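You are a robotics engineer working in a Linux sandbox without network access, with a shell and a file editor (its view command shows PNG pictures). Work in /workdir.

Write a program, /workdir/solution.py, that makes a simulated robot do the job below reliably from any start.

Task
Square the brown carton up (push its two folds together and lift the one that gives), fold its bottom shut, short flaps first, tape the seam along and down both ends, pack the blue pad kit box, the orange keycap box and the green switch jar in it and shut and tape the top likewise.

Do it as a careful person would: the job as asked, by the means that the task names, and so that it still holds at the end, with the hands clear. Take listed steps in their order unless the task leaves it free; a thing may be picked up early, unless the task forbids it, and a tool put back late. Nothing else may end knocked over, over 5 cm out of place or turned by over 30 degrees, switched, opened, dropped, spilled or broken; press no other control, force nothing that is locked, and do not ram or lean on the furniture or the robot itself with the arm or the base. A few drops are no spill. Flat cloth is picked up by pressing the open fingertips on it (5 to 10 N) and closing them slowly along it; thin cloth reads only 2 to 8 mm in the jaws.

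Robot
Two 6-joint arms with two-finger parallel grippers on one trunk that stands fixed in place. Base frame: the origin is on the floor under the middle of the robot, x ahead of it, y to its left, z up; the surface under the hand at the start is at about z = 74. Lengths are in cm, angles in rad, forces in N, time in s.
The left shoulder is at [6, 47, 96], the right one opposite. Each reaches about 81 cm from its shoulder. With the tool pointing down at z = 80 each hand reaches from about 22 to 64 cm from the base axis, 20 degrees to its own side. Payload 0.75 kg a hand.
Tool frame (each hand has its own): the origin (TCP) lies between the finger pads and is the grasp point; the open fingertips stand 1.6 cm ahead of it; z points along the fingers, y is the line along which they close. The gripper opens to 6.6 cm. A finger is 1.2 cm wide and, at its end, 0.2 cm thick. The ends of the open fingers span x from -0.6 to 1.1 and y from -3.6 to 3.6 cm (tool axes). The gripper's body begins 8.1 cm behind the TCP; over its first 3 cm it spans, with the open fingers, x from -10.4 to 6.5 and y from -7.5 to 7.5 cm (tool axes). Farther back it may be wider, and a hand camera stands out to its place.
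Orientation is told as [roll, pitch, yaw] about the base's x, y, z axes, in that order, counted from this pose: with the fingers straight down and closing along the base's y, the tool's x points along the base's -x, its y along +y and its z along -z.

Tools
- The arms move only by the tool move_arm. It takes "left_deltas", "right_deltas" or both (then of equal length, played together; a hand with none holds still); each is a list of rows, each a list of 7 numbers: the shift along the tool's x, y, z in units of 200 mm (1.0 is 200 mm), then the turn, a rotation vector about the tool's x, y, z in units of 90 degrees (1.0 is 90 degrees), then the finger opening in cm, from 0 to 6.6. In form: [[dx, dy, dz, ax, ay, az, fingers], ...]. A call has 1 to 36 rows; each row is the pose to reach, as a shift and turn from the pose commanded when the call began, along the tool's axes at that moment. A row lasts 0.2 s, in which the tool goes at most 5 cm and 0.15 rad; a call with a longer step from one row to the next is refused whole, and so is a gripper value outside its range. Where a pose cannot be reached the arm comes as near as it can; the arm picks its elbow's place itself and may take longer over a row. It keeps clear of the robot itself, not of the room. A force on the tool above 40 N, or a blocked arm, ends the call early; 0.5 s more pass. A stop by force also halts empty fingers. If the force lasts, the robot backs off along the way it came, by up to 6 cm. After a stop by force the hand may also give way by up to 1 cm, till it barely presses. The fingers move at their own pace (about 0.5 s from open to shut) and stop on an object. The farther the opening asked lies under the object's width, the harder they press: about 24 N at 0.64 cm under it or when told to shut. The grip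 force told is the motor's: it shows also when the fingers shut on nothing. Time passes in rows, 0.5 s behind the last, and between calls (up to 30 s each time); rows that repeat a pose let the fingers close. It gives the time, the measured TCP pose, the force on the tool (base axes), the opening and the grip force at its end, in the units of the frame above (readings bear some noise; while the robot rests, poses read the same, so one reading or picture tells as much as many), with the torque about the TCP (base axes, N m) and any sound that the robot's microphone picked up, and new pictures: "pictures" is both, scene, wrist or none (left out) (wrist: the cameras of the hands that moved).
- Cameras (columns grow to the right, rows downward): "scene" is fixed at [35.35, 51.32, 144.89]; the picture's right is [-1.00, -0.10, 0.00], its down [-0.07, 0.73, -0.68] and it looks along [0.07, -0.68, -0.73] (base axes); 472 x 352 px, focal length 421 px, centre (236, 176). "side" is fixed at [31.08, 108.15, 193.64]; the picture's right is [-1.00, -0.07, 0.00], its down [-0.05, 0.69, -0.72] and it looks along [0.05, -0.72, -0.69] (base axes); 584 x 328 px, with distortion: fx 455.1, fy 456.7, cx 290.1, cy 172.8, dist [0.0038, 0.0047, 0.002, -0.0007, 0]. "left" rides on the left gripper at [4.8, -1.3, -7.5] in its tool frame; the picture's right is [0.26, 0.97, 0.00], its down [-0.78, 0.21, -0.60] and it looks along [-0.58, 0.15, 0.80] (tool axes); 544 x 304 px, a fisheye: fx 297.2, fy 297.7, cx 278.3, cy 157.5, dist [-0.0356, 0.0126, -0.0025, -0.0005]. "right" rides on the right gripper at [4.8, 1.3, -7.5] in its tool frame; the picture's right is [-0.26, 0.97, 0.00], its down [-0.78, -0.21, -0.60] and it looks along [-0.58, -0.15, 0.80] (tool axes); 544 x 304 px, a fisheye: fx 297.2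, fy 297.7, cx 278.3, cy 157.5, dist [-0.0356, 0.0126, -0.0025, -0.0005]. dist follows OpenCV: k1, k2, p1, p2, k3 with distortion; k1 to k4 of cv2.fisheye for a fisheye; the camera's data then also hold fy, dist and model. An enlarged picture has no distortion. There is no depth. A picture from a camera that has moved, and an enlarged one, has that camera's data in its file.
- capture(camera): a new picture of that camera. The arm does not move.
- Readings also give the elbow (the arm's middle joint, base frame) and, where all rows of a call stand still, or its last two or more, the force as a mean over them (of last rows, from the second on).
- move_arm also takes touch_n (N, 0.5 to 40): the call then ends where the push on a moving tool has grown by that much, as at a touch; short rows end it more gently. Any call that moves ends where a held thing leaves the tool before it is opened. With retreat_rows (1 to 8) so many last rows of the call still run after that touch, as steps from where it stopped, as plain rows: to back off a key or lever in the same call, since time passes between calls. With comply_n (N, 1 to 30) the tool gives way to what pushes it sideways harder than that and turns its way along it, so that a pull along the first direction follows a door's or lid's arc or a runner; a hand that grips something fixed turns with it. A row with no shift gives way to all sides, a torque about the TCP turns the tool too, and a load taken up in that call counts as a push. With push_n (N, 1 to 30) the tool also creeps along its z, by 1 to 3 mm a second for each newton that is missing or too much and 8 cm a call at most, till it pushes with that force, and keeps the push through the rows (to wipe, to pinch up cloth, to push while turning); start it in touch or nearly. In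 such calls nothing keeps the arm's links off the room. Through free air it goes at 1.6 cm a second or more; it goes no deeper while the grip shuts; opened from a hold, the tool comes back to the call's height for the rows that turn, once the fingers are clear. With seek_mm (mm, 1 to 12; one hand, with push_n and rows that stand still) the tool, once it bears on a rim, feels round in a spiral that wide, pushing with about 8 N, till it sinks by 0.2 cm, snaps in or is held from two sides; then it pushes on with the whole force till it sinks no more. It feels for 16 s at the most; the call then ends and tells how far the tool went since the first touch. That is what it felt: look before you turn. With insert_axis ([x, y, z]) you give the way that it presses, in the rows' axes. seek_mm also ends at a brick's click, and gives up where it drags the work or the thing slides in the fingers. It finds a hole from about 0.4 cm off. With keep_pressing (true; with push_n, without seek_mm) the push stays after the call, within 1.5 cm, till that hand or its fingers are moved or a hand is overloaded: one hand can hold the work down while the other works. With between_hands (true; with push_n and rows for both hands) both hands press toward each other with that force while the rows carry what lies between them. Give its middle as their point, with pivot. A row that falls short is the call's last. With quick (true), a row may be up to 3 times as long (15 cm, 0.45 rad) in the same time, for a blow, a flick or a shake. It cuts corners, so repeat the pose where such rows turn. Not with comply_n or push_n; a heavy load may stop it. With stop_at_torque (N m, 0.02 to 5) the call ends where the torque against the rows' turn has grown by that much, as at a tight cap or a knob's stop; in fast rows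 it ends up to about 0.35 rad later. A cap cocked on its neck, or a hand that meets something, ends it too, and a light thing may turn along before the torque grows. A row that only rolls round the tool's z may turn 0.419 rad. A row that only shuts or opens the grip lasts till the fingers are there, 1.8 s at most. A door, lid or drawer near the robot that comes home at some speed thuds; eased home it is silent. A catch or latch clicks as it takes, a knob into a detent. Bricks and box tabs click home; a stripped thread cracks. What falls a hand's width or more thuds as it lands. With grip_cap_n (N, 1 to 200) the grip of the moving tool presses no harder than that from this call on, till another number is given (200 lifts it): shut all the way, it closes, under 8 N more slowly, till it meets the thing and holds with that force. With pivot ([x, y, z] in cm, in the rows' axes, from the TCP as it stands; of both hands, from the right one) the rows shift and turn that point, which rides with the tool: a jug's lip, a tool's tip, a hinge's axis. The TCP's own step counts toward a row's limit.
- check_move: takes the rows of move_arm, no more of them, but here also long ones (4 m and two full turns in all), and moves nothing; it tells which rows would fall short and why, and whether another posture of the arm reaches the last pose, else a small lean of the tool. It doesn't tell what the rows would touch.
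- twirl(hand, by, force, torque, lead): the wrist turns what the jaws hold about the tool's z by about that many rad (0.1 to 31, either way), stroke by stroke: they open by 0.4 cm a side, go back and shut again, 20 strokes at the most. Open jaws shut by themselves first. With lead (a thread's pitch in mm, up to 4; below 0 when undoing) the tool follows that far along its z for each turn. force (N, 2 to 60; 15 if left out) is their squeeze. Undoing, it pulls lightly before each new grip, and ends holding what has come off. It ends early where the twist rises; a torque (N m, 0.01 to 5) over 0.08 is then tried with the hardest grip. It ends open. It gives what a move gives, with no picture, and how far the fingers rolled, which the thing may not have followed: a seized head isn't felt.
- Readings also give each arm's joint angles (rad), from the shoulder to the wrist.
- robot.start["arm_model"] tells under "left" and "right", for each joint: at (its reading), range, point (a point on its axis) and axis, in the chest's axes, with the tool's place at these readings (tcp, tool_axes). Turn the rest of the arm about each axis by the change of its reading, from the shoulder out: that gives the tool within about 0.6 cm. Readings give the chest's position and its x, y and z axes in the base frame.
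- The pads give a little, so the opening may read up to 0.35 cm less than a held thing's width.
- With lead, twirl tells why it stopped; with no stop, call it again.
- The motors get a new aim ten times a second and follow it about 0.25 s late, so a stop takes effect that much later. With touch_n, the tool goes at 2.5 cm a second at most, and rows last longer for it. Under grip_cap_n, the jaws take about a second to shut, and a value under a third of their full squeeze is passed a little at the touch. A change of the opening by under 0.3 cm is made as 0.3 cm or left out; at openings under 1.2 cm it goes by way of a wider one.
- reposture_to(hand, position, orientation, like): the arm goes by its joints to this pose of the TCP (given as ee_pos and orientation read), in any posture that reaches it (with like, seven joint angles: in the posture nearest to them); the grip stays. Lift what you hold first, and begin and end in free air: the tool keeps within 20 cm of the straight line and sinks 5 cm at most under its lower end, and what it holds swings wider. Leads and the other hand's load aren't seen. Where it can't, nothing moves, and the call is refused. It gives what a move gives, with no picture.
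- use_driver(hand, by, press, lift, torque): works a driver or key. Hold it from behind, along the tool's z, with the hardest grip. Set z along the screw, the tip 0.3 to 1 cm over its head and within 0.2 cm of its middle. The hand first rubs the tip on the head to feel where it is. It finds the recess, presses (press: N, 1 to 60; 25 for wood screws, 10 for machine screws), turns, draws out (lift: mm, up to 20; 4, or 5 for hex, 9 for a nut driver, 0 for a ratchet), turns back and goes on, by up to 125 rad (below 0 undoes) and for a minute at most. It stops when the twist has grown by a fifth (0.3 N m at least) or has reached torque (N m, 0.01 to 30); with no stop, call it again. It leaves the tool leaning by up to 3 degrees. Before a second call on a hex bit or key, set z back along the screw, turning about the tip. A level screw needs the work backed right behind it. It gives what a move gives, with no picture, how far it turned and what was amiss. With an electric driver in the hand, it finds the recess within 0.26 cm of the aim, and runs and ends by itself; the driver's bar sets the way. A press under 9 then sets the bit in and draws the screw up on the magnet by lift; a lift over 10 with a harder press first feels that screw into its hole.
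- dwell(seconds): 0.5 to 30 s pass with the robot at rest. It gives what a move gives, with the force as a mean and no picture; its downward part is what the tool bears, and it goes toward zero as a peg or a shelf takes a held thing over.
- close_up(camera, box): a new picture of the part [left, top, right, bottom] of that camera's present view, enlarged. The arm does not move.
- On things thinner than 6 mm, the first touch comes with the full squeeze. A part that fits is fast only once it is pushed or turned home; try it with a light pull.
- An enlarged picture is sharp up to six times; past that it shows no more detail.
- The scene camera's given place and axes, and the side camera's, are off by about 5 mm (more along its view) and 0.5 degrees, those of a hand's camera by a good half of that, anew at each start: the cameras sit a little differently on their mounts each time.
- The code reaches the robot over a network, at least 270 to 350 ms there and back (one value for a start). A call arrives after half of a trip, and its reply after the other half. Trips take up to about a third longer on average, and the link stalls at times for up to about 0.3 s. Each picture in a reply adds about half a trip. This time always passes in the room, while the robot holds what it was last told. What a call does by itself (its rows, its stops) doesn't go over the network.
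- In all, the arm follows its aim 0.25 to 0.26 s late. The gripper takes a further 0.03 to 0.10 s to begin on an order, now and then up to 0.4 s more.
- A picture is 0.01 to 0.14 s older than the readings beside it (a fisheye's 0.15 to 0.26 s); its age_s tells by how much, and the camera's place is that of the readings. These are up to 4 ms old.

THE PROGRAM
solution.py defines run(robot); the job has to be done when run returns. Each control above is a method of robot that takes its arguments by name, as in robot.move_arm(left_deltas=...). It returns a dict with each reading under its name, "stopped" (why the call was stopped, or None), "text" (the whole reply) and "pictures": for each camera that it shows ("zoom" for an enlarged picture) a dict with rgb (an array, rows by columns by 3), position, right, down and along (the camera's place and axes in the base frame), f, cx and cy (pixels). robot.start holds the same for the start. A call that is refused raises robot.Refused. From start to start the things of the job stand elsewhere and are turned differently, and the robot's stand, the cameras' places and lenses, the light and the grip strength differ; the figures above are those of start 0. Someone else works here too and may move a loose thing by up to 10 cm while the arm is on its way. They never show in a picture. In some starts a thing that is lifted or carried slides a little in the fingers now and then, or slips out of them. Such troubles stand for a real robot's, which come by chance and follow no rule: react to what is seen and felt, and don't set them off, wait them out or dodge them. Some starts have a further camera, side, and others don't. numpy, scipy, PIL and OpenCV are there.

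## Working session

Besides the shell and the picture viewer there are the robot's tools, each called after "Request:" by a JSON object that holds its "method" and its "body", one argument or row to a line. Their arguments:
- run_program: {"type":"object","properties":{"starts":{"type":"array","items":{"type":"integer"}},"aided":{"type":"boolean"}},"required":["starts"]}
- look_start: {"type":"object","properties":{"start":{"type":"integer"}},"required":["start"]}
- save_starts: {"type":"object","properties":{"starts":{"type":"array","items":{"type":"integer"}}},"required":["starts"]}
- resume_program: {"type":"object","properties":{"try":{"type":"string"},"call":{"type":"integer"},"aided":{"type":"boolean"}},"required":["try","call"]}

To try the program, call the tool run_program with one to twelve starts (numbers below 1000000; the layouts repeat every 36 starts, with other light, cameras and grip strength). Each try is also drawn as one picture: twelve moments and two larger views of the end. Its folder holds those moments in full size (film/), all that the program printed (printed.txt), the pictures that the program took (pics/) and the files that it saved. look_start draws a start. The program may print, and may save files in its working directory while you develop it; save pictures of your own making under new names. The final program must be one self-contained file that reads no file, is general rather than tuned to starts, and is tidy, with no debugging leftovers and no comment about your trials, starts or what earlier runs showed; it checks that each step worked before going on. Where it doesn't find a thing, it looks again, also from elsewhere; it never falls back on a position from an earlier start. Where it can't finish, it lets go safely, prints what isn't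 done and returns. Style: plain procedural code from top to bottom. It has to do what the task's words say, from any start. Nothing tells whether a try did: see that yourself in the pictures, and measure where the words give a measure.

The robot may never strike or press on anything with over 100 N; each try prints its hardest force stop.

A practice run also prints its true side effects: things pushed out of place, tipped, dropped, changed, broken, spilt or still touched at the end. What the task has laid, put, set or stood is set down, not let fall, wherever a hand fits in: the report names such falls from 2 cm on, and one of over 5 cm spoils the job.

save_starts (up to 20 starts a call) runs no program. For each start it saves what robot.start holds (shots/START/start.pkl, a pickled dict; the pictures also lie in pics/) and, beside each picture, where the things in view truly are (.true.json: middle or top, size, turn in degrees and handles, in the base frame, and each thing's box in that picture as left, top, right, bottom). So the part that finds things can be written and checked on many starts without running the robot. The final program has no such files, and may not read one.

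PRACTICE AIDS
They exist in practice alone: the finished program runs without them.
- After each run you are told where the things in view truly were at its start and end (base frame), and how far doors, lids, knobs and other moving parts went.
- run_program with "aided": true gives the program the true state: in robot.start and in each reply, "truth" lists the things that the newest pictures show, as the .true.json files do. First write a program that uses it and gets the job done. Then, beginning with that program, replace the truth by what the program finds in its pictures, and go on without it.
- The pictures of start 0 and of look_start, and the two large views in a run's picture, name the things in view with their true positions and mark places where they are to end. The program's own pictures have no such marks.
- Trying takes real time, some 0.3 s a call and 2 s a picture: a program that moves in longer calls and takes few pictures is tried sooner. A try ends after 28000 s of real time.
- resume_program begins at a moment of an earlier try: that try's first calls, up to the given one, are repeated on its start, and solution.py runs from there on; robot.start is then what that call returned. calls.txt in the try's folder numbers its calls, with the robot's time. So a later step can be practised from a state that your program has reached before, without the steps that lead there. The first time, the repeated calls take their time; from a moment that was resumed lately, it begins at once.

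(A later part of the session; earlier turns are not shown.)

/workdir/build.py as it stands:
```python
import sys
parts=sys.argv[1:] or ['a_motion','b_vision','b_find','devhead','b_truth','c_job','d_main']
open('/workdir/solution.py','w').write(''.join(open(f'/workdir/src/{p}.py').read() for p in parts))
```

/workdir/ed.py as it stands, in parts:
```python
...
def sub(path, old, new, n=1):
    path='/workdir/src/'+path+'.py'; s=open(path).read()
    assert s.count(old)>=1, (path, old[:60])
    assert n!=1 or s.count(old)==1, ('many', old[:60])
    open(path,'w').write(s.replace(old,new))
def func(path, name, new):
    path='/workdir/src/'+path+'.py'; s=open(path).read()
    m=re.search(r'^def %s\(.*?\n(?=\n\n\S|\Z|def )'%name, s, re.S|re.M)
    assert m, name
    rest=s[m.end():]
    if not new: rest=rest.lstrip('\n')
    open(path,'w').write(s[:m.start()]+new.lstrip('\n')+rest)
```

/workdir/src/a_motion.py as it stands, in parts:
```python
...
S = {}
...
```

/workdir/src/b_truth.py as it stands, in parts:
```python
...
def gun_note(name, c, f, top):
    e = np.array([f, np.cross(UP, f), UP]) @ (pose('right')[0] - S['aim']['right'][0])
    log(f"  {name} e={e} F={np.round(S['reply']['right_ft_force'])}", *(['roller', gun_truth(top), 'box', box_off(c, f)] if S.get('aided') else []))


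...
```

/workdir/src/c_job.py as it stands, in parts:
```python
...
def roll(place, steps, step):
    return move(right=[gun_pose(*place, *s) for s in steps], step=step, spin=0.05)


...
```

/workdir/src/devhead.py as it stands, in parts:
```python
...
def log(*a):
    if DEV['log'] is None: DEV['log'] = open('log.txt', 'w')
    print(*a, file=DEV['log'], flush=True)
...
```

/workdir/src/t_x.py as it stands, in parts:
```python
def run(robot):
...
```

```bash
cd /workdir; tail -c +28800 src/c_job.py; cat src/d_main.py src/t_x.py src/devhead.py
```

```text
 0, 42, 0)
LONG_RELEASE = [(70, 5, 1.6, 44, 0), (45, 5.2, 1.6, 42, 0), (30, 5.5, 1.6, 42, 0, 5)]


def fold_shorts(c, f, top, now, most):
    """Folds the short flaps in and creases them, bent past flat, so that they stay down."""
    place = (c, f, top, False)
    steps = [{h: max((t for t in SHORT_STEPS if t[0] <= min(s[0], most[h]))) for h in HANDS} for s in SHORT_STEPS if s[0] > min(min(now) - 35, 60)]
    flap_approach(place, {h: (min(s[0], angle - 24), *s[1:]) for (h, s), angle in zip(steps[0].items(), now)})
    if not flap_push(place, steps[1:] + steps[-1:]):
        return flap_leave()
    flap_moves(place, [(120, 4.3, 0, 14, 5), (90, 4.5, 0, 14, 8), (60, 5, 0, 14, 14), (60, 5, 0, 14, 26, 8)], 1.5)


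def long_start(now):
    return min(now, 0) - 22, 5.2, 4.8, 28, 0


def long_steps(now):
    """The steps that bring a long flap from this angle to flat."""
    return [s for s in LONG_STEPS if s[0] > now - 10]


def fold_longs(c, f, top, now):
    """Folds and creases both long flaps at once."""
    place = (c, f, top, True)
    flap_approach(place, dict(zip(HANDS, map(long_start, now))))
    if not flap_push(place, long_steps(min(*now, 0)) + LONG_STEPS[-1:]):
        return flap_leave()
    flap_moves(place, LONG_RELEASE, 1.5)


def fold_longs_in_turn(c, f, top, now):
    """The left hand, astride its long flap, keeps the near short flap down while the right folds the other; then it folds its own."""
    place, now = (c - 5 * f, f, top, True), np.minimum(now, 0)
    flap_approach(place, {'left': (now[0] - 22, 5.5, OPEN, 12, 5), 'right': long_start(now[1])})
    astride = (0, -1.4, 5.8, 10, 5)
    steps = [{'left': (-65, 2.3, OPEN, 12, 5)}, {'left': astride}] + [{'left': astride, 'right': s} for s in long_steps(now[1])[:-1] + [LONG_HOLD]]
    if not flap_push(place, steps):
        return flap_leave()
    flap_moves(place, [{'left': s} for s in ((-70, 2, OPEN, 12, 5), (-45, 5.5, OPEN, 15, 5), (-38, 5, 4.8, 28, 0))], 1.5)
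    if not flap_push(place, [{'left': s} for s in long_steps(-8) + LONG_STEPS[-1:]]):
        return flap_leave()
    flap_moves(place, LONG_RELEASE, 1.5)


def fold_last_long(c, f, top, now):
    """One hand presses its flap shut and so keeps the carton in place while the other folds the flap that still stands."""
    place, (hand, other) = (c, f, top, True), [HANDS[k] for k in np.argsort(now)]
    flap_approach(place, {hand: long_start(min(now)), other: long_steps(20)[0]})
    if not flap_push(place, [{other: s} for s in long_steps(40)[:-1] + [LONG_HOLD, (99, *LONG_HOLD[1:])]]):
        return flap_leave()
    if not flap_push(place, [{hand: s} for s in long_steps(min(*now, 0)) + LONG_STEPS[-1:]]):
        return flap_leave()
    flap_moves(place, LONG_RELEASE, 1.5)


def spread_longs(c, f, top):
    """Hooks the long flaps from inside and bends them outward to make room for the hand."""
    place = (c, f, top, True)
    flap_approach(place, (24, 5.2, -OPEN, 8, 8))
    flap_push(place, [(angle, 5.2, -OPEN, 8, 8) for angle in (0, -12, -24, -36, -50, -64)])
    note('spread')  #dev
    flap_moves(place, [(-45, 5.2, -OPEN, 8, 8), (-15, 5.5, -OPEN, 8, 8), (-15, 5.5, -OPEN, 8, 8, 8)], 1.5)


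# ---------------------------------------------------------------- taping

def gun_path(c, nose):
    """From the lying gun's handle up to where it hangs in the fingers, swung nose down against the hand."""
    tcp = at(c, TABLE + 2.9) + turn(UP, heading(nose)) @ GUN_GRIP
    options = sorted(((yaw, roll) for yaw in range(-6, 7, 2) for roll in range(-6, 7, 2)), key=np.linalg.norm)
    for yaw, roll in options:
        r = turn(UP, yaw) @ turn(nose, roll) @ axes(-UP, nose)
        path = [(at(tcp + 5 * (a / 62) ** 2 * nose, TABLE + 20.85 * sin(a + 8)), r) for a in (0, 15, 30, 45, 62)]
        path.append((path[-1][0] + UP, r))
        rolls = [joints('right', *p)[5] for p in path + [(tcp + 9 * UP, r)]]
        if np.ptp(rolls) < 1 and np.abs(rolls).max() < HIGH[5] - 0.06:
            return path
    raise Failed('the tape gun is out of reach')


def gun_pose(c, f, top, a, h, lean, across=0.0):
    """The right hand's pose that has the roller a along the seam and h over it, the gun leaning toward the robot as nearly so as the arm reaches."""
    l, (roller, gun) = np.cross(UP, f), S['gun']
    turns = [turn(l, -lean - more) @ np.column_stack([-UP, f, -l]) @ gun.T for more in sorted(range(-12, 13), key=abs)]
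    poses = [(at(c, top + h) + a * f + across * l - r @ roller, r) for r in turns]
    return min(poses, key=lambda p: max(stretch('right', *p), REACH + 0.4))


def roller_at(c, f, top):
    """How far the roller is along the seam, and how high over it."""
    p, r = pose('right')
    return np.array([f, UP]) @ (p + r @ S['gun'][0] - at(c, top))


def holding_gun():
    return 1.6 < opening('right') < 2.8 and S['grip']['right'] == 0


def reach_for_gun(c, nose):
    """Comes down over the gun's handle, looking at it on the way; gives the path that lifts it, or None if it no longer lies there."""
    path = gun_path(c, nose)
    travel(right=(path[0][0] + 14 * UP, path[0][1], OPEN))
    for height in (10, 4):
        move(right=(path[0][0] + height * UP, path[0][1]))
        settle(['right'])
        seen = see_gun(*look('right'), [np.r_[c[:2], heading(nose)]], 3)
        told_gun(seen)  #dev
        if not seen or np.linalg.norm(seen[0] - c) > 2.8:
            return None
        across = np.cross(UP, nose)
        shift = (seen[0] - c + GUN_GRIP[0] * (seen[1] - nose)) @ across * across
        c, path = c + shift, [(p + shift, r) for p, r in path]
    return path


def take_gun():
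    """Lifts the gun in a loose grip, so that it swings nose down, and then holds it tight."""
    for _ in range(4):
        c, nose = find_gun()
        if np.linalg.norm(c - S['home'][0]) > 4:
            S['home'] = ((c + S['home'][0]) / 2, S['home'][1])
        path = reach_for_gun(c, nose)
        if path and not move(right=(*path[0], 5), step=1.5):
            fingers(0, ['right'], grip_cap_n=10)
            if holding_gun():
                move(right=path[1:], step=1.5)
            fingers(0 if holding_gun() else 5, ['right'], grip_cap_n=200)
            st('gun up', ['right'])  #dev
            if holding_gun():
                move(right=within_reach('right', *shifted('right', 6 * UP)[:2]))
                gun = axes(vec(cos(GUN_STOP), 0, -sin(GUN_STOP)), vec(sin(GUN_STOP), 0, cos(GUN_STOP))).T
                S['gun'] = (gun @ (GUN_ROLLER - GUN_GRIP + 0.5 * way(0)), gun)
                return
    raise Failed('the tape gun is not picked up')


def return_gun():
    """Sets the gun's nose on the table and lowers its handle, which turns in the fingers."""
    c, nose = S['home']
    path = gun_path(c - 1.2 * nose, nose)
    above = within_reach('right', path[-1][0] + 7 * UP, path[-1][1])
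    if travel(right=above):
        reposture('right', *above)
    need(gap(pose('right'), above)[0] < 3, 'the tape gun is not put back')
    move(right=path[-1])
    move(right=path[-2::-1], step=1.2)
    fingers(5, ['right'])
    move(right=shifted('right', 9 * UP))
    told_gun(S['home'])  #dev


def sight_side(c, f, top):
    """The left camera sees the held gun and the carton from the side, until the roller is where it is thought to be. Tells whether it is."""
    l = np.cross(UP, f)
    for ahead in (2, 4, 0, 6, 3):
        go_clear(left=look_pose('left', at(c, top + 14) + ahead * f + 32 * l, at(c, top + 3) + 10 * f))
        settle(['right'])
        (p, r), (roller, gun) = pose('right'), S['gun']
        view, known = onto_side(*look('left'), standing(S['carton']))
        (seen, seen_axes), share = see_from_side(view, p + r @ roller, r @ gun, f)
        told_held(f'side {known:.2f}', seen, seen_axes, share, c, f, top)  #dev
        if known > 0.4 and share > 0.5:
            S['gun'] = (r.T @ (seen - p), r.T @ seen_axes)
            roll((c, f, top), [(15, 1.5, 18)], 1)
            if np.linalg.norm(np.cross(seen - p - r @ roller, l)) < 1.2:
                return True
    return False


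def sight_front(c, f, top, widest, bias=(0, 0)):
    """The left camera sees the held gun along the seam: that tells how far it is off the seam and tilted."""
    l, (p, r), (roller, gun) = np.cross(UP, f), pose('right'), S['gun']
    view = onto_seam(*look('left'), c, f, top)
    (seen, seen_axes), share = see_from_front(view, p + r @ roller, r @ gun, f, np.arange(-widest, widest + 1.0))
    told_held('front', seen, seen_axes, share, c, f, top)  #dev
    r, tilt = S['aim']['right'][1], np.degrees(np.arcsin(seen_axes[2, 2])) - bias[1]
    S['gun'] = (roller + r.T @ l * ((seen - c) @ l - bias[0]), r.T @ turn(f, -tilt) @ r @ gun)


def hold_seam(c, f, top):
    """The left hand's open fingers press both long flaps shut near the robot."""
    r = axes(tan(25) * f - UP, -f)
    spot = at(c, top) + max(-6.5, (S['edge'] + 1.5 - c[0]) / f[0]) * f
    travel(left=tip(spot + 9 * UP, r, OPEN))
    settle(['left'])
    move(left=[tip(spot + 5 * UP, r, OPEN), tip(spot + UP, r, OPEN), tip(spot - 0.6 * UP, r, 4)], step=1)
    move(left=tip(spot - 1.5 * UP, r, 4), step=0.5)


def hold_beside(c, f, top, way_there, a, across, press):
    """The left hand, leaning in from the left, goes this way and presses its shut fingers on the flaps."""
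    l = np.cross(UP, f)
    r, spot = axes(tan(10) * f - l - UP, -f), at(c, top) + a * f + across * l
    move(left=[shifted('left', 3.5 * UP)] + [tip(spot + p @ np.array([f, l, UP]), r, 0) for p in (*way_there, vec(0, 0, 1), vec(0, 0.4, -press))], step=1.5)


def roll(place, steps, step):
    return move(right=[gun_pose(*place, *s) for s in steps], step=step, spin=0.05)


def rub_wall(place, outside, lean, depth, strokes):
    """Rolls down and up a wall, harder and to either side until the tape is heard to run."""
    for a, across in strokes:
        roll(place, [(outside, -1.5, lean, across)], 1)
        roll(place, [(a, -1.5, lean, across)], 0.5)
        before = S['rips']
        roll(place, [(a, -depth, lean, across)], 0.3)
        gun_note('wall', *place); down = S['rips'] - before  #dev
        roll(place, [(a, -0.5, lean, across)], 0.3)
        log('     rips', a, across, down, S['rips'] - before - down)  #dev
        if S['rips'] - before > 2:
            break


def climb_far_end(place):
    """Tapes the far wall and rolls over its corner; tells whether the roller rests on top."""
    rub_wall(place, 14.5, 7, 5.8, [(8.7, 1.1), (8, 1.5), (7.6, 0.4), (7.2, 2.4)])
    for h in (2.3, 3.4, 4.5):
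        roll(place, [(10, h - 1.2, 12, 0.5), (10.3, h, 12), (9.9, h - 0.4, 12), (9.9, -0.8, 12), (8.5, -1.0, 10)], 0.25)
        gun_note('on', *place)  #dev
        if roller_at(*place)[0] < 11.5 and roller_at(*place)[1] > 0:
            return True
    return False


def roll_along(place, end):
    """Rolls along the seam to this station; tells whether the roller got there on top."""
    roll(place, [(min(roller_at(*place)[0], 8.5) - 0.2, -1.0, 10), (end, -1.0, 10)], 0.5)
    gun_note('along', *place)  #dev
    a, h = roller_at(*place)
    return holding_gun() and a < end + 3.5 and h > -0.3


def press_near_end(place):
    """Draws the tape over the near corner and, the gun laid back, rolls it onto the near wall."""
    roll(place, [(-13, -0.8, 10), (-15, 2.5, 16)], 0.25)
    roll(place, [(-15, 2.5, 35), (-15, 2.5, 76)], 0.7)
    hold_beside(*place, [vec(0, 0, 3)], 2, 0, 2)
    rub_wall(place, -14.3, 76, 3.8, [(-8.8, -0.4), (-8.3, -1.7), (-8, 0.9), (-7.2, -0.4), (-6.8, -2), (-6.5, 1.2)])
    roll(place, [(-9.3, 4, 76, -0.4), (-10, 7, 76)], 0.3)
    roll(place, [(-9, 9, 50)], 1)


def lay_strip(place, line):
    """With the flaps held shut: up the far wall, along the seam and down the near wall."""
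    if climb_far_end(line):
        sight_front(*place, 4, (0.3, -2))
        if roll_along(line, 2.5):
            hold_beside(*place, [vec(-8, 2, 4), vec(0, 1, 3)], 2, 6, 1.1)
            if roll_along(line, -10):
                press_near_end(line)


def tape(c, f, top, across):
    """Brings the gun in from the right, sights it, lays one strip and takes it away again."""
    l = np.cross(UP, f)
    place = (c, f, top)
    p, r = gun_pose(*place, 15.5, 2.5, 18)
    outside = (at(p - 26 * l - 3 * f, 106), r)
    travel(right=outside)
    move(right=[(p - 14 * l, r), (p, r)])
    if holding_gun() and sight_side(*place):
        hold_seam(*place)
        for widest in (6, 3):
            settle(['right'])
            sight_front(*place, widest)
            roll(place, [(15, 1.5, 18)], 1)
        gun_note('hover', c, f, top); mark('hover')  #dev
        lay_strip(place, (c + across * l, f, top))
        move(left=[shifted('left', -4 * S['aim']['left'][1][:, 2]), shifted('left', 5 * l + 8 * UP)], step=1)
        mark('taped')  #dev
    a, h = roller_at(*place)
    rise = 3 * f if a > 11.5 else max(6.5 - h, 0) * UP
    move(right=[shifted('right', rise), shifted('right', rise - 12 * l)], step=2)
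    travel(right=outside)


def untaped(c, f, top, views):
    """Looks at both ends of the carton too, and names the stretches that lack tape."""
    l, x = np.cross(UP, f), np.r_[S['carton'][:4], SHUT, S['carton'][8]]
    go_clear(left=look_pose('left', at(c, top + 12) - 22 * f + 17 * l, at(c, top - 2) - 10 * f),
             right=look_pose('right', at(c, top + 13) + 19 * f - 19 * l, at(c, top - 2) + 10 * f))
    close = look(*HANDS)
    x, share, errors = fit(close, standing, BROWN, x, vec(0, 0, 0, 1, 0, 0, 0, 0, 0), 3)
    close = list(map(corrected, close, errors))
    marks = tape_marks(close, x)
    marks[1] = np.convolve(tape_marks(views[:2] + close, x)[1], (0.5, 0.5), 'valid')
    log('   marks', round(share, 2), ' | '.join(' '.join('%d' % (100 * v) for v in m) for m in marks))  #dev
    return [name for name, mark in zip(('far end', 'seam', 'near end'), marks) if mark.min() < 0.07]


def tape_end(end, c, f, top, flaps):
    """Tapes the shut end, again as long as a stretch has not stuck; gives the carton's place."""
    missing, states = ['seam'], [flaps]
    for across in (0, 0.4, -0.4, 0, 0.4, -0.4):
        c, f = slide_in_place(end, c, f, states)
        rest('left')
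        take_gun()
        tape(c, f, top, across)
        if holding_gun():
            return_gun()
        states = [SHUT, CREASED] if 'seam' in missing else [SHUT]
        c, f, flaps, views = find_standing(c, f, top, *states)
        missing = untaped(c, f, top, views) if min(flaps[2:]) > 80 else ['seam']
        note('closed', True, 14); log('missing', missing); mark('closed')  #dev
        if not missing:
            break
    need(min(flaps[2:]) > 80, f'the {end} is not taped')
    S['flaws'] += [f"the {end}'s {name} is not wholly taped" for name in missing]
    return c, f


# ---------------------------------------------------------------- shutting an end, turning the carton over

def astray(c, f, goal, g):
    """By how many degrees the standing carton has to be turned, if it is not where it should be; else None."""
    yaw = wrap(heading(g) - heading(f))
    log('placed?', (c - goal)[:2], round(-yaw))  #dev
    return np.clip(yaw, -40, 40) if np.linalg.norm(c - goal) > 2 or abs(yaw) > 6 else None


def slide_in_place(end, c, f, states):
    """Slides the carton, its upper flaps folded, to where the gun has room at both its ends; gives where it then stands."""
    goal, g, top = work_place(end, 39 if end == 'top' else 35)
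    for _ in range(3):
        yaw = astray(c, f, goal, g)
        if yaw is None:
            break
        drag(c, f, goal, yaw, {h: SIDE[h] * vec(-7.5, 5, 0) for h in HANDS}, top, 9, 0.6)
        c, f, *_ = find_standing(goal, turn(UP, yaw) @ f, top, *states)
    return c, f


def stand_ready(end, c, f, flaps):
    """Sees that the open carton stands on its work place."""
    goal, g, top = work_place(end)
    for _ in range(3):
        yaw = astray(c, f, goal, g)
        if yaw is None:
            break
        shift_carton(c, f, top, goal, turn(UP, yaw) @ f)
        c, f, flaps, _ = find_standing(goal, turn(UP, yaw) @ f, top, UPRIGHT)
    return c, f, top, flaps


def erect(c, u, goal):
    """Squares the carton and stands it bottom up on its work place, anew if it has fallen over."""
    for last in (False, False, True):
        c, u, angle = square(c, u, goal)
        rest('left')
        stand_up(c, u, angle)
        mark('standing')  #dev
        try:
            return stand_ready('bottom', *find_standing(*work_place('bottom'), UPRIGHT)[:3])
        except Failed:
            need(not last, 'the carton is not stood up')
            u = None


def shut_end(end, c, f, top, flaps):
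    """Folds the upper flaps, short ones first; gives the carton's place and flap angles."""
    packed = end == 'top'
    most, least_rest = ({'left': 133, 'right': 149}, vec(70, 80)) if packed else (both(155), vec(83, 83))
    for _ in range(3):
        fold_shorts(c, f, top, flaps[:2], most)
        c, f, flaps, _ = find_standing(c, f, top, np.r_[85, 85, flaps[2:]])
        mark('shorts')  #dev
        if all(flaps[:2] > least_rest):
            break
    need(min(flaps[:2]) > 65, f'the short {end} flaps are not folded')
    for _ in range(4):
        if max(flaps[2:]) > 36:
            fold_last_long(c, f, top, flaps[2:])
        elif packed or min(flaps[:2]) < 80:
            fold_longs_in_turn(c, f, top, flaps[2:])
        else:
            fold_longs(c, f, top, flaps[2:])
        c, f, flaps, _ = find_standing(c, f, top, np.r_[np.minimum(flaps[:2], 89), 50, 50])
        mark('longs')  #dev
        if min(flaps[2:]) > 36:
            break
    need(min(flaps[2:]) > 33, f'the long {end} flaps are not folded')
    return c, f, top, flaps


def flip(c, f):
    """Takes the carton between the fingertips of both hands by its long walls and turns it over."""
    grip = FLAP + 2.8
    height = WALL + FLAP + BOARD - grip
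    place, g, _ = work_place('top')
    place, g = place + vec(-0.5, -0.3, 0), turn(UP, 2) @ g
    via = vec(max(38, place[0]), -4, TABLE)

    def hands(p, z, f, out, roll):
        l = np.cross(UP, f)
        return {h: tip(at(p, TABLE + z) + SIDE[h] * (WIDTH / 2 + BOARD + out) * l, turn(l, roll + FLIP_ROLL[h]) @ axes(-SIDE[h] * l, -f), 2.2) for h in HANDS}

    def play(steps, step):
        path = [hands(*s) for s in steps]
        return move(**{h: [p[h] for p in path] for h in HANDS}, step=step, spin=0.09)

    travel(**hands(c, 22, f, 4, 0))
    play([(c, grip, f, 2.5, 0)], 2)
    settle()
    play([(c, grip, f, -1.2, 0)], 0.5)
    st('squeeze'); note('squeeze')  #dev
    play([(c, grip + 2, f, -1.2, 0)] + [(via, 18, way(-12), -1.2, a) for a in range(0, 181, 30)] + [(place, height + 4, g, -1.2, 180)], 1.5)
    st('turned'); note('turned')  #dev
    play([(place, height - 0.3, g, -1.2, 180)], 0.8)
    play([(place, height, g, 2.5, 180), (place, 24, g, 4, 180)], 2)


def turn_over(c, f):
    """Turns the carton until its taped end no longer shows; gives its place and flap angles."""
    for _ in range(3):
        flip(*slide_in_place('bottom', c, f, [SHUT]))
        c, f, flaps, views = find_standing(*work_place('top'), UPRIGHT)
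        log('   still taped?', np.median(tape_marks(views[:2], np.r_[S['carton'][:4], SHUT, 0])[1]))  #dev
        if np.median(tape_marks(views[:2], np.r_[S['carton'][:4], SHUT, 0])[1]) < 0.25:
            return c, f, flaps
        c, f, *_ = find_standing(c, f, work_place('bottom')[2], SHUT)
    raise Failed('the carton is not turned over')


# ---------------------------------------------------------------- the job

def job():
    c, u = survey()
    goal = squaring_place(*S['home'])
    rest('right')
    clear_room(work_room(c, u, goal), outline(c, u, -11, 26, -13, 13))
    mark('cleared')  #dev
    c, f = tape_end('bottom', *shut_end('bottom', *erect(c, u, goal)))
    c, f, top, _ = stand_ready('top', *turn_over(c, f))
    mark('flipped')  #dev
    spread_longs(c, f, top)
    mark('spread')  #dev
    c, f, flaps = pack(c, f, top)
    tape_end('top', *shut_end('top', c, f, top, flaps))


def let_go():
    """Lays down what a hand still holds and takes both hands clear."""
    if 'gun' in S and holding_gun():
        return_gun()
    rest(*HANDS)


def run(robot):
    robot = start(robot)  #dev
    #final begin(robot)
    try:
        job()
    except (Failed, robot.Refused) as trouble:
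        S['flaws'].append(f'{trouble}, and the steps after that are not done')
    except Exception:  #dev
        import traceback; log('CRASH', traceback.format_exc()[-900:])  #dev
    let_go()
    log('END', S['flaws'])  #dev
    print('Not done: ' + '; '.join(S['flaws']) if S['flaws'] else 'The carton is packed, shut and taped.')


def run(robot):
    robot, name = resume(robot)
    x = S['carton']; c, f = at(x, TABLE), way(x[2]); end = 'bottom' if x[8] < 45 else 'top'; top = work_place(end)[2]; l = np.cross(UP, f)
    place = (c, f, top); p, r = gun_pose(*place, 15.5, 2.5, 18)
    lay_strip(place, place)
    move(left=[shifted('left', -4 * S['aim']['left'][1][:, 2]), shifted('left', 5 * l + 8 * UP)], step=1)
    a, h = roller_at(*place); rise = 3 * f if a > 11.5 else max(6.5 - h, 0) * UP
    move(right=[shifted('right', rise), shifted('right', rise - 12 * l)], step=2)
    travel(right=(at(p - 26 * l - 3 * f, 106), r))
    return_gun()
    c, f, flaps, views = find_standing(c, f, top, SHUT, CREASED)
    log('missing', untaped(c, f, top, views))
import os, glob, pickle
from PIL import Image
np.set_printoptions(precision=1, suppress=True, linewidth=200)
DEV = {'n': 0, 'log': None, 'cam': {}, 'warn': set()}
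def log(*a):
    if DEV['log'] is None: DEV['log'] = open('log.txt', 'w')
    print(*a, file=DEV['log'], flush=True)
def save(pic, name):
    DEV['n'] += 1
    Image.fromarray(pic['rgb']).save(f"s{DEV['n']:02d}_{str(name).replace(' ','_')}.png")
def zoom(name, p, half=25, cam='side'):
    rb = S['robot']
    if not S.get('side', 1): cam = 'scene'
    if cam not in DEV['cam']: DEV['cam'][cam] = rb.capture(camera=cam)['pictures'][cam]
    c = DEV['cam'][cam]; d = np.asarray(p, float) - c['position']; z = d @ c['along']
    u = np.array([c['cx'] + c['f'] * (d @ c['right']) / z, c['cy'] + c['f'] * (d @ c['down']) / z]); H, W = c['rgb'].shape[:2]
    h = min(half * c['f'] / z, H / 2); w = h * W / H
    u[0] = np.clip(u[0], w, W - w); u[1] = np.clip(u[1], h, H - h)
    save(rb.close_up(camera=cam, box=[int(u[0] - w), int(u[1] - h), int(u[0] + w), int(u[1] + h)])['pictures']['zoom'], name)
def shot(name, cam):
    r = S['robot'].capture(camera=cam); save(r['pictures'][cam], name); return r
def st(name='', hands=HANDS):
    r = S['reply']
    for h in hands:
        p, R = pose(h)
        log(f"  {name} {h[0]} p={p} err={p - S['aim'][h][0]} F={np.round(r[h + '_ft_force'])} o={r[h + '_opening']} g={r[h + '_grasp_force']}")
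class Spy:
    def __init__(s, rb): s.rb = rb; s.start = rb.start; s.Refused = rb.Refused; s.n = 0
    def __getattr__(s, name):
        f = getattr(s.rb, name)
        def g(**k):
            s.n += 1
            r = f(**k)
            for l in (r.get('text') or '').split('\n'):
                if 'out of reach' in l or 'heard' in l or 'left the' in l: log('  TEXT', s.n, l[:160])
            if r.get('stopped'): log('  STOPPED', s.n, r['stopped'][:110])
            return r
        return g
def mark(name):
    os.makedirs('state', exist_ok=True)
    pickle.dump({k: v for k, v in S.items() if k != 'robot'} | {'reply': {a: b for a, b in S['reply'].items() if a != 'pictures'}}, open(f"state/{S['robot'].n}.pkl", 'wb'))
    log(f"== {name} call {S['robot'].n} t={S['reply']['clock']:.0f}")
def start(robot, run=None, call=0):
    rb = Spy(robot)
    if run is None: begin(rb); S['side'] = 'side' in rb.start['pictures']; S['T'] = {}
    else:
        S.update(pickle.load(open(glob.glob(f'/workdir/runs/{run}*/state/{call}.pkl')[0], 'rb'))); S['robot'] = rb; rb.n = call
    S.setdefault('rips', 0)
    S['aided'] = 'truth' in rb.start
    return rb
HULL = np.array([(x, y, z) for x in (-6, -11.3) for y in (-2.2, 2.2) for z in (-9.5, -13.8)] + [(x, y, z) for x in (-2, 2) for y in (-7.5, 7.5) for z in (-8.1, -11.3)]
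    + [(6.3, y, z) for y in (-2, 2) for z in (-7.3, -9.4)] + [(0, 0, 1.6)] + [(x, y, z) for x in (-2.3, 2.3) for y in (-2.3, 2.3) for z in (-15, -22)])
def platform(h, p, r):
    P = p + HULL @ r.T
    return np.maximum(P[:, 0] - 19.9, P[:, 2] - 84).min()
_lead = lead
def lead(h, p, r):
    q, d = joints(h, p, r), stretch(h, p, r)
    bad = [i for i in range(6) if q[i] < LOW[i] + .05 or q[i] > HIGH[i] - .05] + (['far'] if d > 59.3 else [])
    bad += ['body'] if platform(h, p, r) < -1.5 else []
    key = (h, tuple(bad), S['robot'].n)
    if bad and key not in DEV['warn']: DEV['warn'].add(key); log('  LIMIT', S['robot'].n, h, bad, p, np.round(q, 2).tolist(), round(d, 1))
    return _lead(h, p, r)

def resume(robot):
    """Finds the saved state that belongs to this moment; gives the robot and the mark's name."""
    n = os.getcwd().split('start')[-1]
    for d in sorted(glob.glob(f'/workdir/runs/*_start{n}'), reverse=True):
        if d == os.getcwd() or not os.path.exists(d + '/log.txt'): continue
        for l in open(d + '/log.txt'):
            if l.startswith('== ') and abs(float(l.split('t=')[1]) - robot.start['clock']) < 3:
                w = l.split(); rb = start(robot, d.split('/')[-1], int(w[3])); log('resumed', d[-12:], l.strip()); return rb, w[1]
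```

```bash
cd /workdir; cat lg.sh tp.sh alld.sh ed.py; nproc; free -g | head -2
```

```text
#!/bin/bash
# usage: lg.sh RUN [from-pattern] [grep -v pattern]
cd /workdir; for d in runs/$1*; do echo "#### $d"; sed -n "/${2:-.}/,\$p" $d/log.txt | grep -vE "${3:-^aside|took|^flat}" | sed -E "s/(ba|fr|le|ri)[BT]=-?[01] //g; s/np.float[0-9]*//g; s/array//g; s/ +/ /g; s/\[ /[/g; s/-0\. /0 /g; s/\.([] ])/\1/g" | cut -c1-150; done
#!/bin/bash
# taping digest
cd /workdir; for d in runs/$1*; do echo "#### $d"; grep -E "^placed|side |front |^  (hover|wall|on|along|near) e|marks|missing|STOP|TEXT|LIMIT|gun up|^==.(closed|flipped)| gun " $d/log.txt | sed -E "s/np.float[0-9]*//g; s/array//g; s/ +/ /g; s/\[ /[/g; s/-0\. /0 /g; s/\.([] ])/\1/g; s/ F=\[[^]]*\]//; s/share //" | cut -c1-${2:-130}; done
#!/bin/bash
seq 0 35 | xargs -P2 -I{} sh -c "python3 dry.py {} > /tmp/dry_{}.txt 2>&1"
for i in $(seq 0 35); do echo -n "$i[$(grep -o 'aside' /tmp/dry_$i.txt | wc -l)] "; grep -oE 'LIMIT.*|aside.*None|END \[.+\]|Error.*' /tmp/dry_$i.txt | cut -c1-90 | head -3; done
import re
def sub(path, old, new, n=1):
    path='/workdir/src/'+path+'.py'; s=open(path).read()
    assert s.count(old)>=1, (path, old[:60])
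    assert n!=1 or s.count(old)==1, ('many', old[:60])
    open(path,'w').write(s.replace(old,new))
def func(path, name, new):
    path='/workdir/src/'+path+'.py'; s=open(path).read()
    m=re.search(r'^def %s\(.*?\n(?=\n\n\S|\Z|def )'%name, s, re.S|re.M)
    assert m, name
    rest=s[m.end():]
    if not new: rest=rest.lstrip('\n')
    open(path,'w').write(s[:m.start()]+new.lstrip('\n')+rest)
2
               total        used        free      shared  buff/cache   available
Mem:               3           0           3           0           0           3
```

```bash
cd /workdir; for r in 071 072 073; do for d in runs/$r*; do echo "## $d"; grep -E "rips|wall e|marks|missing|heard" $d/log.txt | sed -E "s/np.float[0-9]*//g; s/array//g; s/ +/ /g; s/\[ /[/g" | cut -c1-170; done; done; cat src/b_truth.py
```

```text
## runs/071_start112
 wall e=[1.8 -0.4 -0.9] F=[15. 6. -3.] roller [12.8 0.1 -7.7 0.2 11.2] box [0.1 0.1 -0. ]
 TEXT 465 heard: rip
 TEXT 466 heard: rip, rip
 TEXT 469 heard: rip
 TEXT 478 heard: rip
 TEXT 482 heard: rip, rip, rip, rip
 TEXT 485 heard: rip, rip
 TEXT 492 heard: snap, rip, rip
 TEXT 498 heard: rip, rip
 TEXT 508 heard: snap
 marks 0.83 21 22 22 2 | 80 78 79 79 80 81 82 75 68 66 63 61 58 55 51 46 41 36 31 25 49 76 76 75 | 73 78 80 75
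missing ['far end']
## runs/072_start120
 wall e=[2.2 -0.9 -0.4] F=[16. 5. -2.] roller [12.7 -0.1 -7.9 -0.5 11.7] box [0.5 0.1 0.3]
 TEXT 469 heard: rip, rip
 TEXT 470 heard: rip
 TEXT 473 heard: rip
 TEXT 474 heard: rip
 TEXT 482 heard: rip, rip
 TEXT 486 heard: rip, rip, rip, rip
 TEXT 512 heard: rip, rip
 TEXT 520 heard: rip, rip
 TEXT 528 heard: rip, rip
 TEXT 548 heard: snap
## runs/073_start112
 TEXT 462 heard: rip
 TEXT 463 heard: rip
 wall e=[1.8 -0.5 -0.5] F=[12. 6. -0.] roller [12.7 0.6 -6.6 -1.3 12.1] box [0.1 0.1 -0. ]
 rips 8.7 1.1 1 0
 wall e=[1.7 -0.4 -0.2] F=[13. 7. 1.] roller [12.8 1.6 -6.5 -2.7 14. ] box [0.1 0.1 -0. ]
 rips 8 1.5 0 0
 TEXT 474 heard: rip
 TEXT 475 heard: rip
 wall e=[2. -0.5 0. ] F=[14. 7. 0.] roller [12.6 1. -6.4 -3.9 13.9] box [0.2 0. -0. ]
 TEXT 478 heard: rip, rip
 rips 7.6 0.4 1 2
 TEXT 479 heard: rip
 TEXT 487 heard: rip
 TEXT 491 heard: rip, rip, rip
 TEXT 494 heard: rip, rip, rip
 TEXT 499 heard: rip
 wall e=[-2.5 -0.4 -0.1] F=[-8. 2. -0.] roller [-12.7 -1.2 -5.7 3.8 69. ] box [1.9 1. 4.3]
 TEXT 502 heard: rip
 rips -8.8 -0.4 1 1
 wall e=[-2.7 -0.5 -0.2] F=[-9. 2. 0.] roller [-12.7 -2.6 -5.7 3.6 69.1] box [2.1 1. 4.3]
 rips -8.3 -1.7 0 0
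 TEXT 510 heard: rip
 wall e=[-2.9 -0.5 -0.2] F=[-8. 2. 0.] roller [-12.8 0.1 -6.1 3. 68.5] box [2.4 1. 4.3]
 TEXT 514 heard: rip
 rips -8 0.9 0 1
 wall e=[-3. -0.4 -0.2] F=[-8. 2. 1.] roller [-12.8 -1.6 -6.2 4.2 67.9] box [2.9 1.1 4.2]
 rips -7.2 -0.4 0 0
 wall e=[-2.7 -0.4 -0.1] F=[-9. 2. 1.] roller [-12.9 -4. -6.2 7.6 67.1] box [3.3 1.2 4.9]
 rips -6.8 -2 0 0
 TEXT 528 heard: rip
 wall e=[-2.9 -0.4 -0.3] F=[-8. -0. 1.] roller [-12.9 -1.5 -6.8 9.7 65.8] box [3.3 1.2 4.9]
 rips -6.5 1.2 0 0
 TEXT 533 heard: rip
 TEXT 534 heard: snap
 marks 0.83 23 23 23 24 | 81 79 80 80 81 81 81 77 73 71 69 67 64 62 59 56 52 48 43 38 56 76 76 76 | 76 72 71 67
missing []


# ---------------------------------------------------------------- truth logging (dev)
EDGES = [23,28,18,18,28,18,28,18,18,23,23,19,23,23,28,23,23,23,28,33,19,18,23,26,18,28,18,23,23,18,28,18,18,18,23,23]
def soft(f):
    def g(*a, **k):
        try: return f(*a, **k)
        except Exception as e:
            if S.get('aided'): log('  truth?', f.__name__, repr(e)[:60])
    return g


def things(cams=('side', 'scene')):
    T = {}
    for cam in cams if S.get('aided') else ():
        if cam == 'side' and not S.get('side', 1): continue
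        T.update({t['name']: t for t in S['robot'].capture(camera=cam).get('truth') or []})
    S.setdefault('T', {}).update(T)
    return T


def box_truth(T):
    g = lambda n: T.get('brown carton ' + n)
    us = [s * vec(*g(n)['axis']) for n, s in (('front bottom flap', -1), ('front top flap', 1), ('back bottom flap', 1), ('back top flap', -1)) if g(n)]
    ws = [-vec(*g(n)['axis']) for n in ('left wall', 'back wall', 'right wall') if g(n)]
    u = unit(np.sum(us, 0)); w = unit(ws[0]); n = np.cross(u, w); th = shear(T)
    side = 15 * cos(th) * u + 15 * sin(th) * n
    if 'brown carton' in T: c = vec(*T['brown carton']['centre']) + 0.175 * n + side / 2
    elif g('back wall'): c = vec(*g('back wall')['centre']) - 0.175 * n - side / 2
    elif g('left wall'): c = vec(*g('left wall')['centre']) + 11.175 * u
    else: c = vec(*g('right wall')['centre']) - 11.175 * u
    return c, u, n, w


def shear(T):
    for k, f in (('left wall', 0), ('right wall', 0), ('back wall', 180)):
        if 'brown carton ' + k in T: return abs(f - T['brown carton ' + k]['now'])


def flap_truth(T, f):
    c, u, n, w = box_truth(T); end = 'bottom' if w[2] < 0 else 'top'; s = np.sign(u @ f); t = np.sign(n @ np.cross(UP, f))
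    names = ['left', 'right'][::int(s)] + ['back', 'front'][::int(t)]
    return np.array([(T.get(k) or S['T'].get(k) or {'now': 0})['now'] for k in (f'brown carton {x} {end} flap' for x in names)], float)


@soft
def flap_note(step, place):
    """Where the outer fingertips are on the real carton: inward of the hinge, along the hinge, above it."""
    if not S.get('aided'): return log('  ', [round(v[0]) for v in step.values()], *[pose(h)[0] - S['aim'][h][0] for h in step], [opening(h) for h in step])
    c0, f0, top, long = place
    T = things(); c, u, n, w = box_truth(T); f = way(heading(f0) + wrap(heading(u) - heading(f0), 180)); l = np.cross(UP, f)
    end = 'bottom' if w[2] < 0 else 'top'
    s = f"   {[round(v[0]) for v in step.values()]} dc=({(c - c0) @ f0:.1f},{(c - c0) @ np.cross(UP, f0):.1f}) daz={heading(f) - heading(f0):.0f} sh={shear(T):.0f}" + (f' tip={np.degrees(np.arccos(abs(w[2]))):.0f}' if abs(w[2]) < .999 else '')
    for h in step:
        inward = -SIDE[h] * l if long else SIDE[h] * f
        k = min((k for k in T if k.endswith(end + ' flap') and (k.split()[2] in ('front', 'back')) == long), key=lambda k: (vec(*T[k]['centre']) - c) @ inward, default=None)
        p, r = pose(h); e = p - S['aim'][h][0]
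        q = p + r @ vec(0.4, -np.sign(r[:, 1] @ inward) * opening(h) / 2, 1.6) - (at(c, top - BOARD * (1 if long else 2)) - (WIDTH if long else LENGTH) / 2 * inward)
        x, z = q @ inward, q[2]
        s += f" | {h[0]} {T[k]['now'] if k else 999:.0f} tip r={np.hypot(x, z):.1f} a={np.degrees(np.arctan2(x, z)):.0f} s={q @ np.cross(UP, inward):.1f} e=({e @ inward:.1f},{e @ np.cross(UP, inward):.1f},{e[2]:.1f}) o={opening(h):.1f}"
    log(s)


def note(name, pic=None, half=22):
    T = things(); s = f"{name}: t={S['reply']['clock']:.0f} "
    try:
        c, u, n, w = box_truth(T); s += f"c={c} az={heading(u):.0f} w={w} "
    except Exception: c = vec(36, -5, 85)
    for k, t in sorted(T.items()):
        if 'now' in t and ('flap' in k and abs(t['now']) > 2 or 'left wall' in k):
            x = k.split()[2:]; s += f"{x[0][:2]}{x[1][0].upper()}={t['now']:.0f} "
    if T: log(s)
    if pic: zoom(name, c + 3 * UP if pic is True else pic, half, 'side')


def look(*cams):
    import sys
    R = [S['robot'].capture(camera=cam) for cam in cams]; pics = {cam: r['pictures'][cam] for cam, r in zip(cams, R)}
    T = DEV['T'] = {t['name']: t for r in R for t in r.get('truth') or []} | things()
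    fr = sys._getframe(1); name = fr.f_code.co_name
    if name == 'look_at': name = fr.f_back.f_code.co_name
    os.makedirs('data', exist_ok=True); DEV['d'] = DEV.get('d', 0) + 1
    pickle.dump(dict(name=name, pics=pics, truth=T, pose={h: pose(h) for h in HANDS}, aim=dict(S['aim']), gun=S.get('gun'), edge=S.get('edge'), call=S['robot'].n,
                     opening={h: opening(h) for h in HANDS}, mount=S['mount'], S={k: S.get(k) for k in ('white', 'error', 'doubt', 'items', 'home', 'flaps')},
                     args={k: v for k, v in (fr.f_back if name.startswith('find_') and fr.f_code.co_name == 'look_at' else fr).f_locals.items() if isinstance(v, (np.ndarray, float, int, str, tuple)) and np.size(k) and len(repr(v)) < 600}),
                open(f"data/{DEV['d']:02d}_{name}.pkl", 'wb'))
    return [make_view(name, S['reply'] | {'pictures': pics}) for name in cams]


@soft
def told_tube(x, share):
    log(f"  #{DEV['d']} tube {x} share {share:.2f}")
    T = DEV['T']; c, u, n, w = box_truth(T); th = shear(T)
    log('       err', x - np.r_[(c - 7.5 * cos(th) * u)[:2], heading(u), th], 'w', w)


@soft
def told_standing(x, share):
    log(f"  #{DEV['d']} standing {x[:8]} share {share:.2f}")
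    T = DEV['T']; c, u, n, w = box_truth(T); S['T'].update(T); f = way(x[2] + wrap(heading(u) - x[2], 180))
    log('       err', x[:8] - np.r_[c[:2], heading(f), shear(T) if w[2] > 0 else 180 - shear(T), flap_truth(T, f)], 'w', w)


@soft
def told_item(name, seen):
    t = DEV['T'].get(name)
    log(f"  #{DEV['d']} {name[:5]}", seen and (seen[0][:2], round(heading(seen[1])), seen[2][1]), *(['err', (seen[0] - t['centre'])[:2], round(wrap(heading(seen[1]) - t['yaw'], 180)) * (name[0] != 'g')] if t and seen else [t and t['centre']]))


@soft
def told_gun(seen):
    t = (things(('right', 'side')) or DEV['T']).get('red tape gun')
    log(f"  #{DEV['d']} gun", seen and (seen[0][:2], round(heading(seen[1]))), *(['err', (seen[0] - t['centre'])[:2], round(wrap(heading(seen[1]) - t['yaw']))] if t and seen else [t and t['centre']]))


@soft
def told_packed(c, f):
    l = np.cross(UP, f)
    log('   left', [k[:4] for k in S['items']], {k[:4]: (np.array([f, l, UP]) @ (vec(*t['centre']) - c), round(wrap(t['yaw'] - heading(l), 180))) for k, t in DEV['T'].items() if k in ITEMS})


def gun_truth(top):
    T = things(); g = T['red tape gun']; c, u, n, w = box_truth(T); f = way(-14 + wrap(heading(u) + 14, 180)); l = np.cross(UP, f)
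    F = np.column_stack([f, l, UP]); gc = F.T @ (vec(*g['centre']) - at(c, top)); d = F.T @ (vec(*g['handles'][0]) - vec(*g['centre']))
    le = np.degrees(np.arctan2(-d[0], d[2])) - 10.6; side = np.degrees(np.arcsin(d[1] / 9.35))
    R = turn((1, 0, 0), -side) @ turn((0, 1, 0), -le) @ np.array([[0, 1, 0], [0, 0, -1], [-1, 0, 0.]])
    return np.r_[gc + R @ GUN_ROLLER, side, le]


@soft
def told_held(name, q, m, share, c, f, top):
    F = np.array([f, np.cross(UP, f), UP]); est = np.r_[F @ (q - at(c, top)), np.degrees(np.arcsin(m[2, 2])), np.degrees(np.arcsin(m[:, 0] @ f))]
    log(f"  #{DEV['d']} {name} {est} share {share:.2f}", *(['err', est - gun_truth(top)] if S.get('aided') else []))


@soft
def gun_note(name, c, f, top):
    e = np.array([f, np.cross(UP, f), UP]) @ (pose('right')[0] - S['aim']['right'][0])
    log(f"  {name} e={e} F={np.round(S['reply']['right_ft_force'])}", *(['roller', gun_truth(top), 'box', box_off(c, f)] if S.get('aided') else []))


def box_off(c, f):
    p, u, n, w = box_truth(S['T']); return np.r_[(p - c) @ f, (p - c) @ np.cross(UP, f), wrap(heading(u) - heading(f), 180)]


@soft
def told_in(c, f):
    DEV['T'] = things(('left', 'side', 'scene')); note('  now'); told_packed(c, f)
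```

```bash
cd /workdir; export OMP_NUM_THREADS=1 OPENBLAS_NUM_THREADS=1; cp -r src /tmp/src_bak7; python3 - <<'E'
from ed import *
func('c_job','rub_wall','''
def rub_wall(place, outside, lean, depth, strokes):
    """Rolls down and up a wall, harder and to either side until the tape has been heard to run."""
    start = S['rips']
    for a, across in strokes:
        roll(place, [(outside, -1.5, lean, across)], 1)
        before = S['rips']  #dev
        roll(place, [(a, -1.5, lean, across)], 0.5)
        pressed = S['rips']  #dev
        roll(place, [(a, -depth, lean, across)], 0.3)
        gun_note('wall', *place); down = S['rips']  #dev
        roll(place, [(a, -0.5, lean, across)], 0.3)
        log('     rips', a, across, pressed - before, down - pressed, S['rips'] - down)  #dev
        if S['rips'] - start > 2:
            break
''')
sub('c_job','[(-8.8, -0.4), (-8.3, -1.7), (-8, 0.9), (-7.2, -0.4), (-6.8, -2), (-6.5, 1.2)]','[(-8.8, -0.4), (-8.2, 0.7), (-7.8, -1.5), (-7.2, 0)]')
E
python3 build.py; time ./alld.sh
```

```text
0[3] LIMIT 277 right [5] [ 39.8 -53.5 101.6] [-0.23, -0.03, 1.76, 0.07, 1.42, 3.01] 43.0
LIMIT 278 right [5] [ 39.8 -53.5  99.3] [-0.23, -0.02, 1.82, 0.07, 1.35, 3.0] 41.6
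LIMIT 282 right [5] [ 34.9 -52.6 104. ] [-0.24, -0.21, 1.86, 0.07, 1.49, 3.0] 40.7
1[3] 2[3] 3[3] LIMIT 203 right [5] [ 39.  -57.1 100.6] [-0.26, -0.03, 1.79, -0.07, 1.39, -3.0] 42.4
LIMIT 258 right [5] [ 37.8 -56.7 101.6] [-0.25, -0.07, 1.8, -0.07, 1.42, -3.0] 42.1
LIMIT 442 right [5] [ 39.  -57.1 100.6] [-0.26, -0.03, 1.79, -0.07, 1.39, -3.0] 42.4
4[3] 5[3] 6[1] 7[3] 8[3] 9[2] 10[3] 11[3] 12[3] 13[3] 14[2] 15[2] 16[3] 17[2] 18[3] 19[3] 20[3] 21[4] 22[3] 23[3] 24[3] 25[3] 26[3] 27[3] 28[1] 29[3] 30[3] 31[3] LIMIT 0 left ['far'] [ 28.8   2.  107.3] [1.1, 0.62, 0.6, 0.0, 1.92, 1.1] 59.4
32[2] 33[3] 34[3] 35[3] LIMIT 221 right [5] [ 46.5 -55.3 100.6] [-0.23, 0.2, 1.5, 0.07, 1.46, 3.0] 48.2
LIMIT 278 right [5] [ 45.3 -55.1 101.6] [-0.24, 0.15, 1.52, 0.07, 1.47, 3.0] 47.7
LIMIT 463 right [5] [ 46.5 -55.3 100.6] [-0.23, 0.2, 1.5, 0.07, 1.46, 3.0] 48.2
real	2m58.687s
user	5m38.937s
sys	0m3.518s
```

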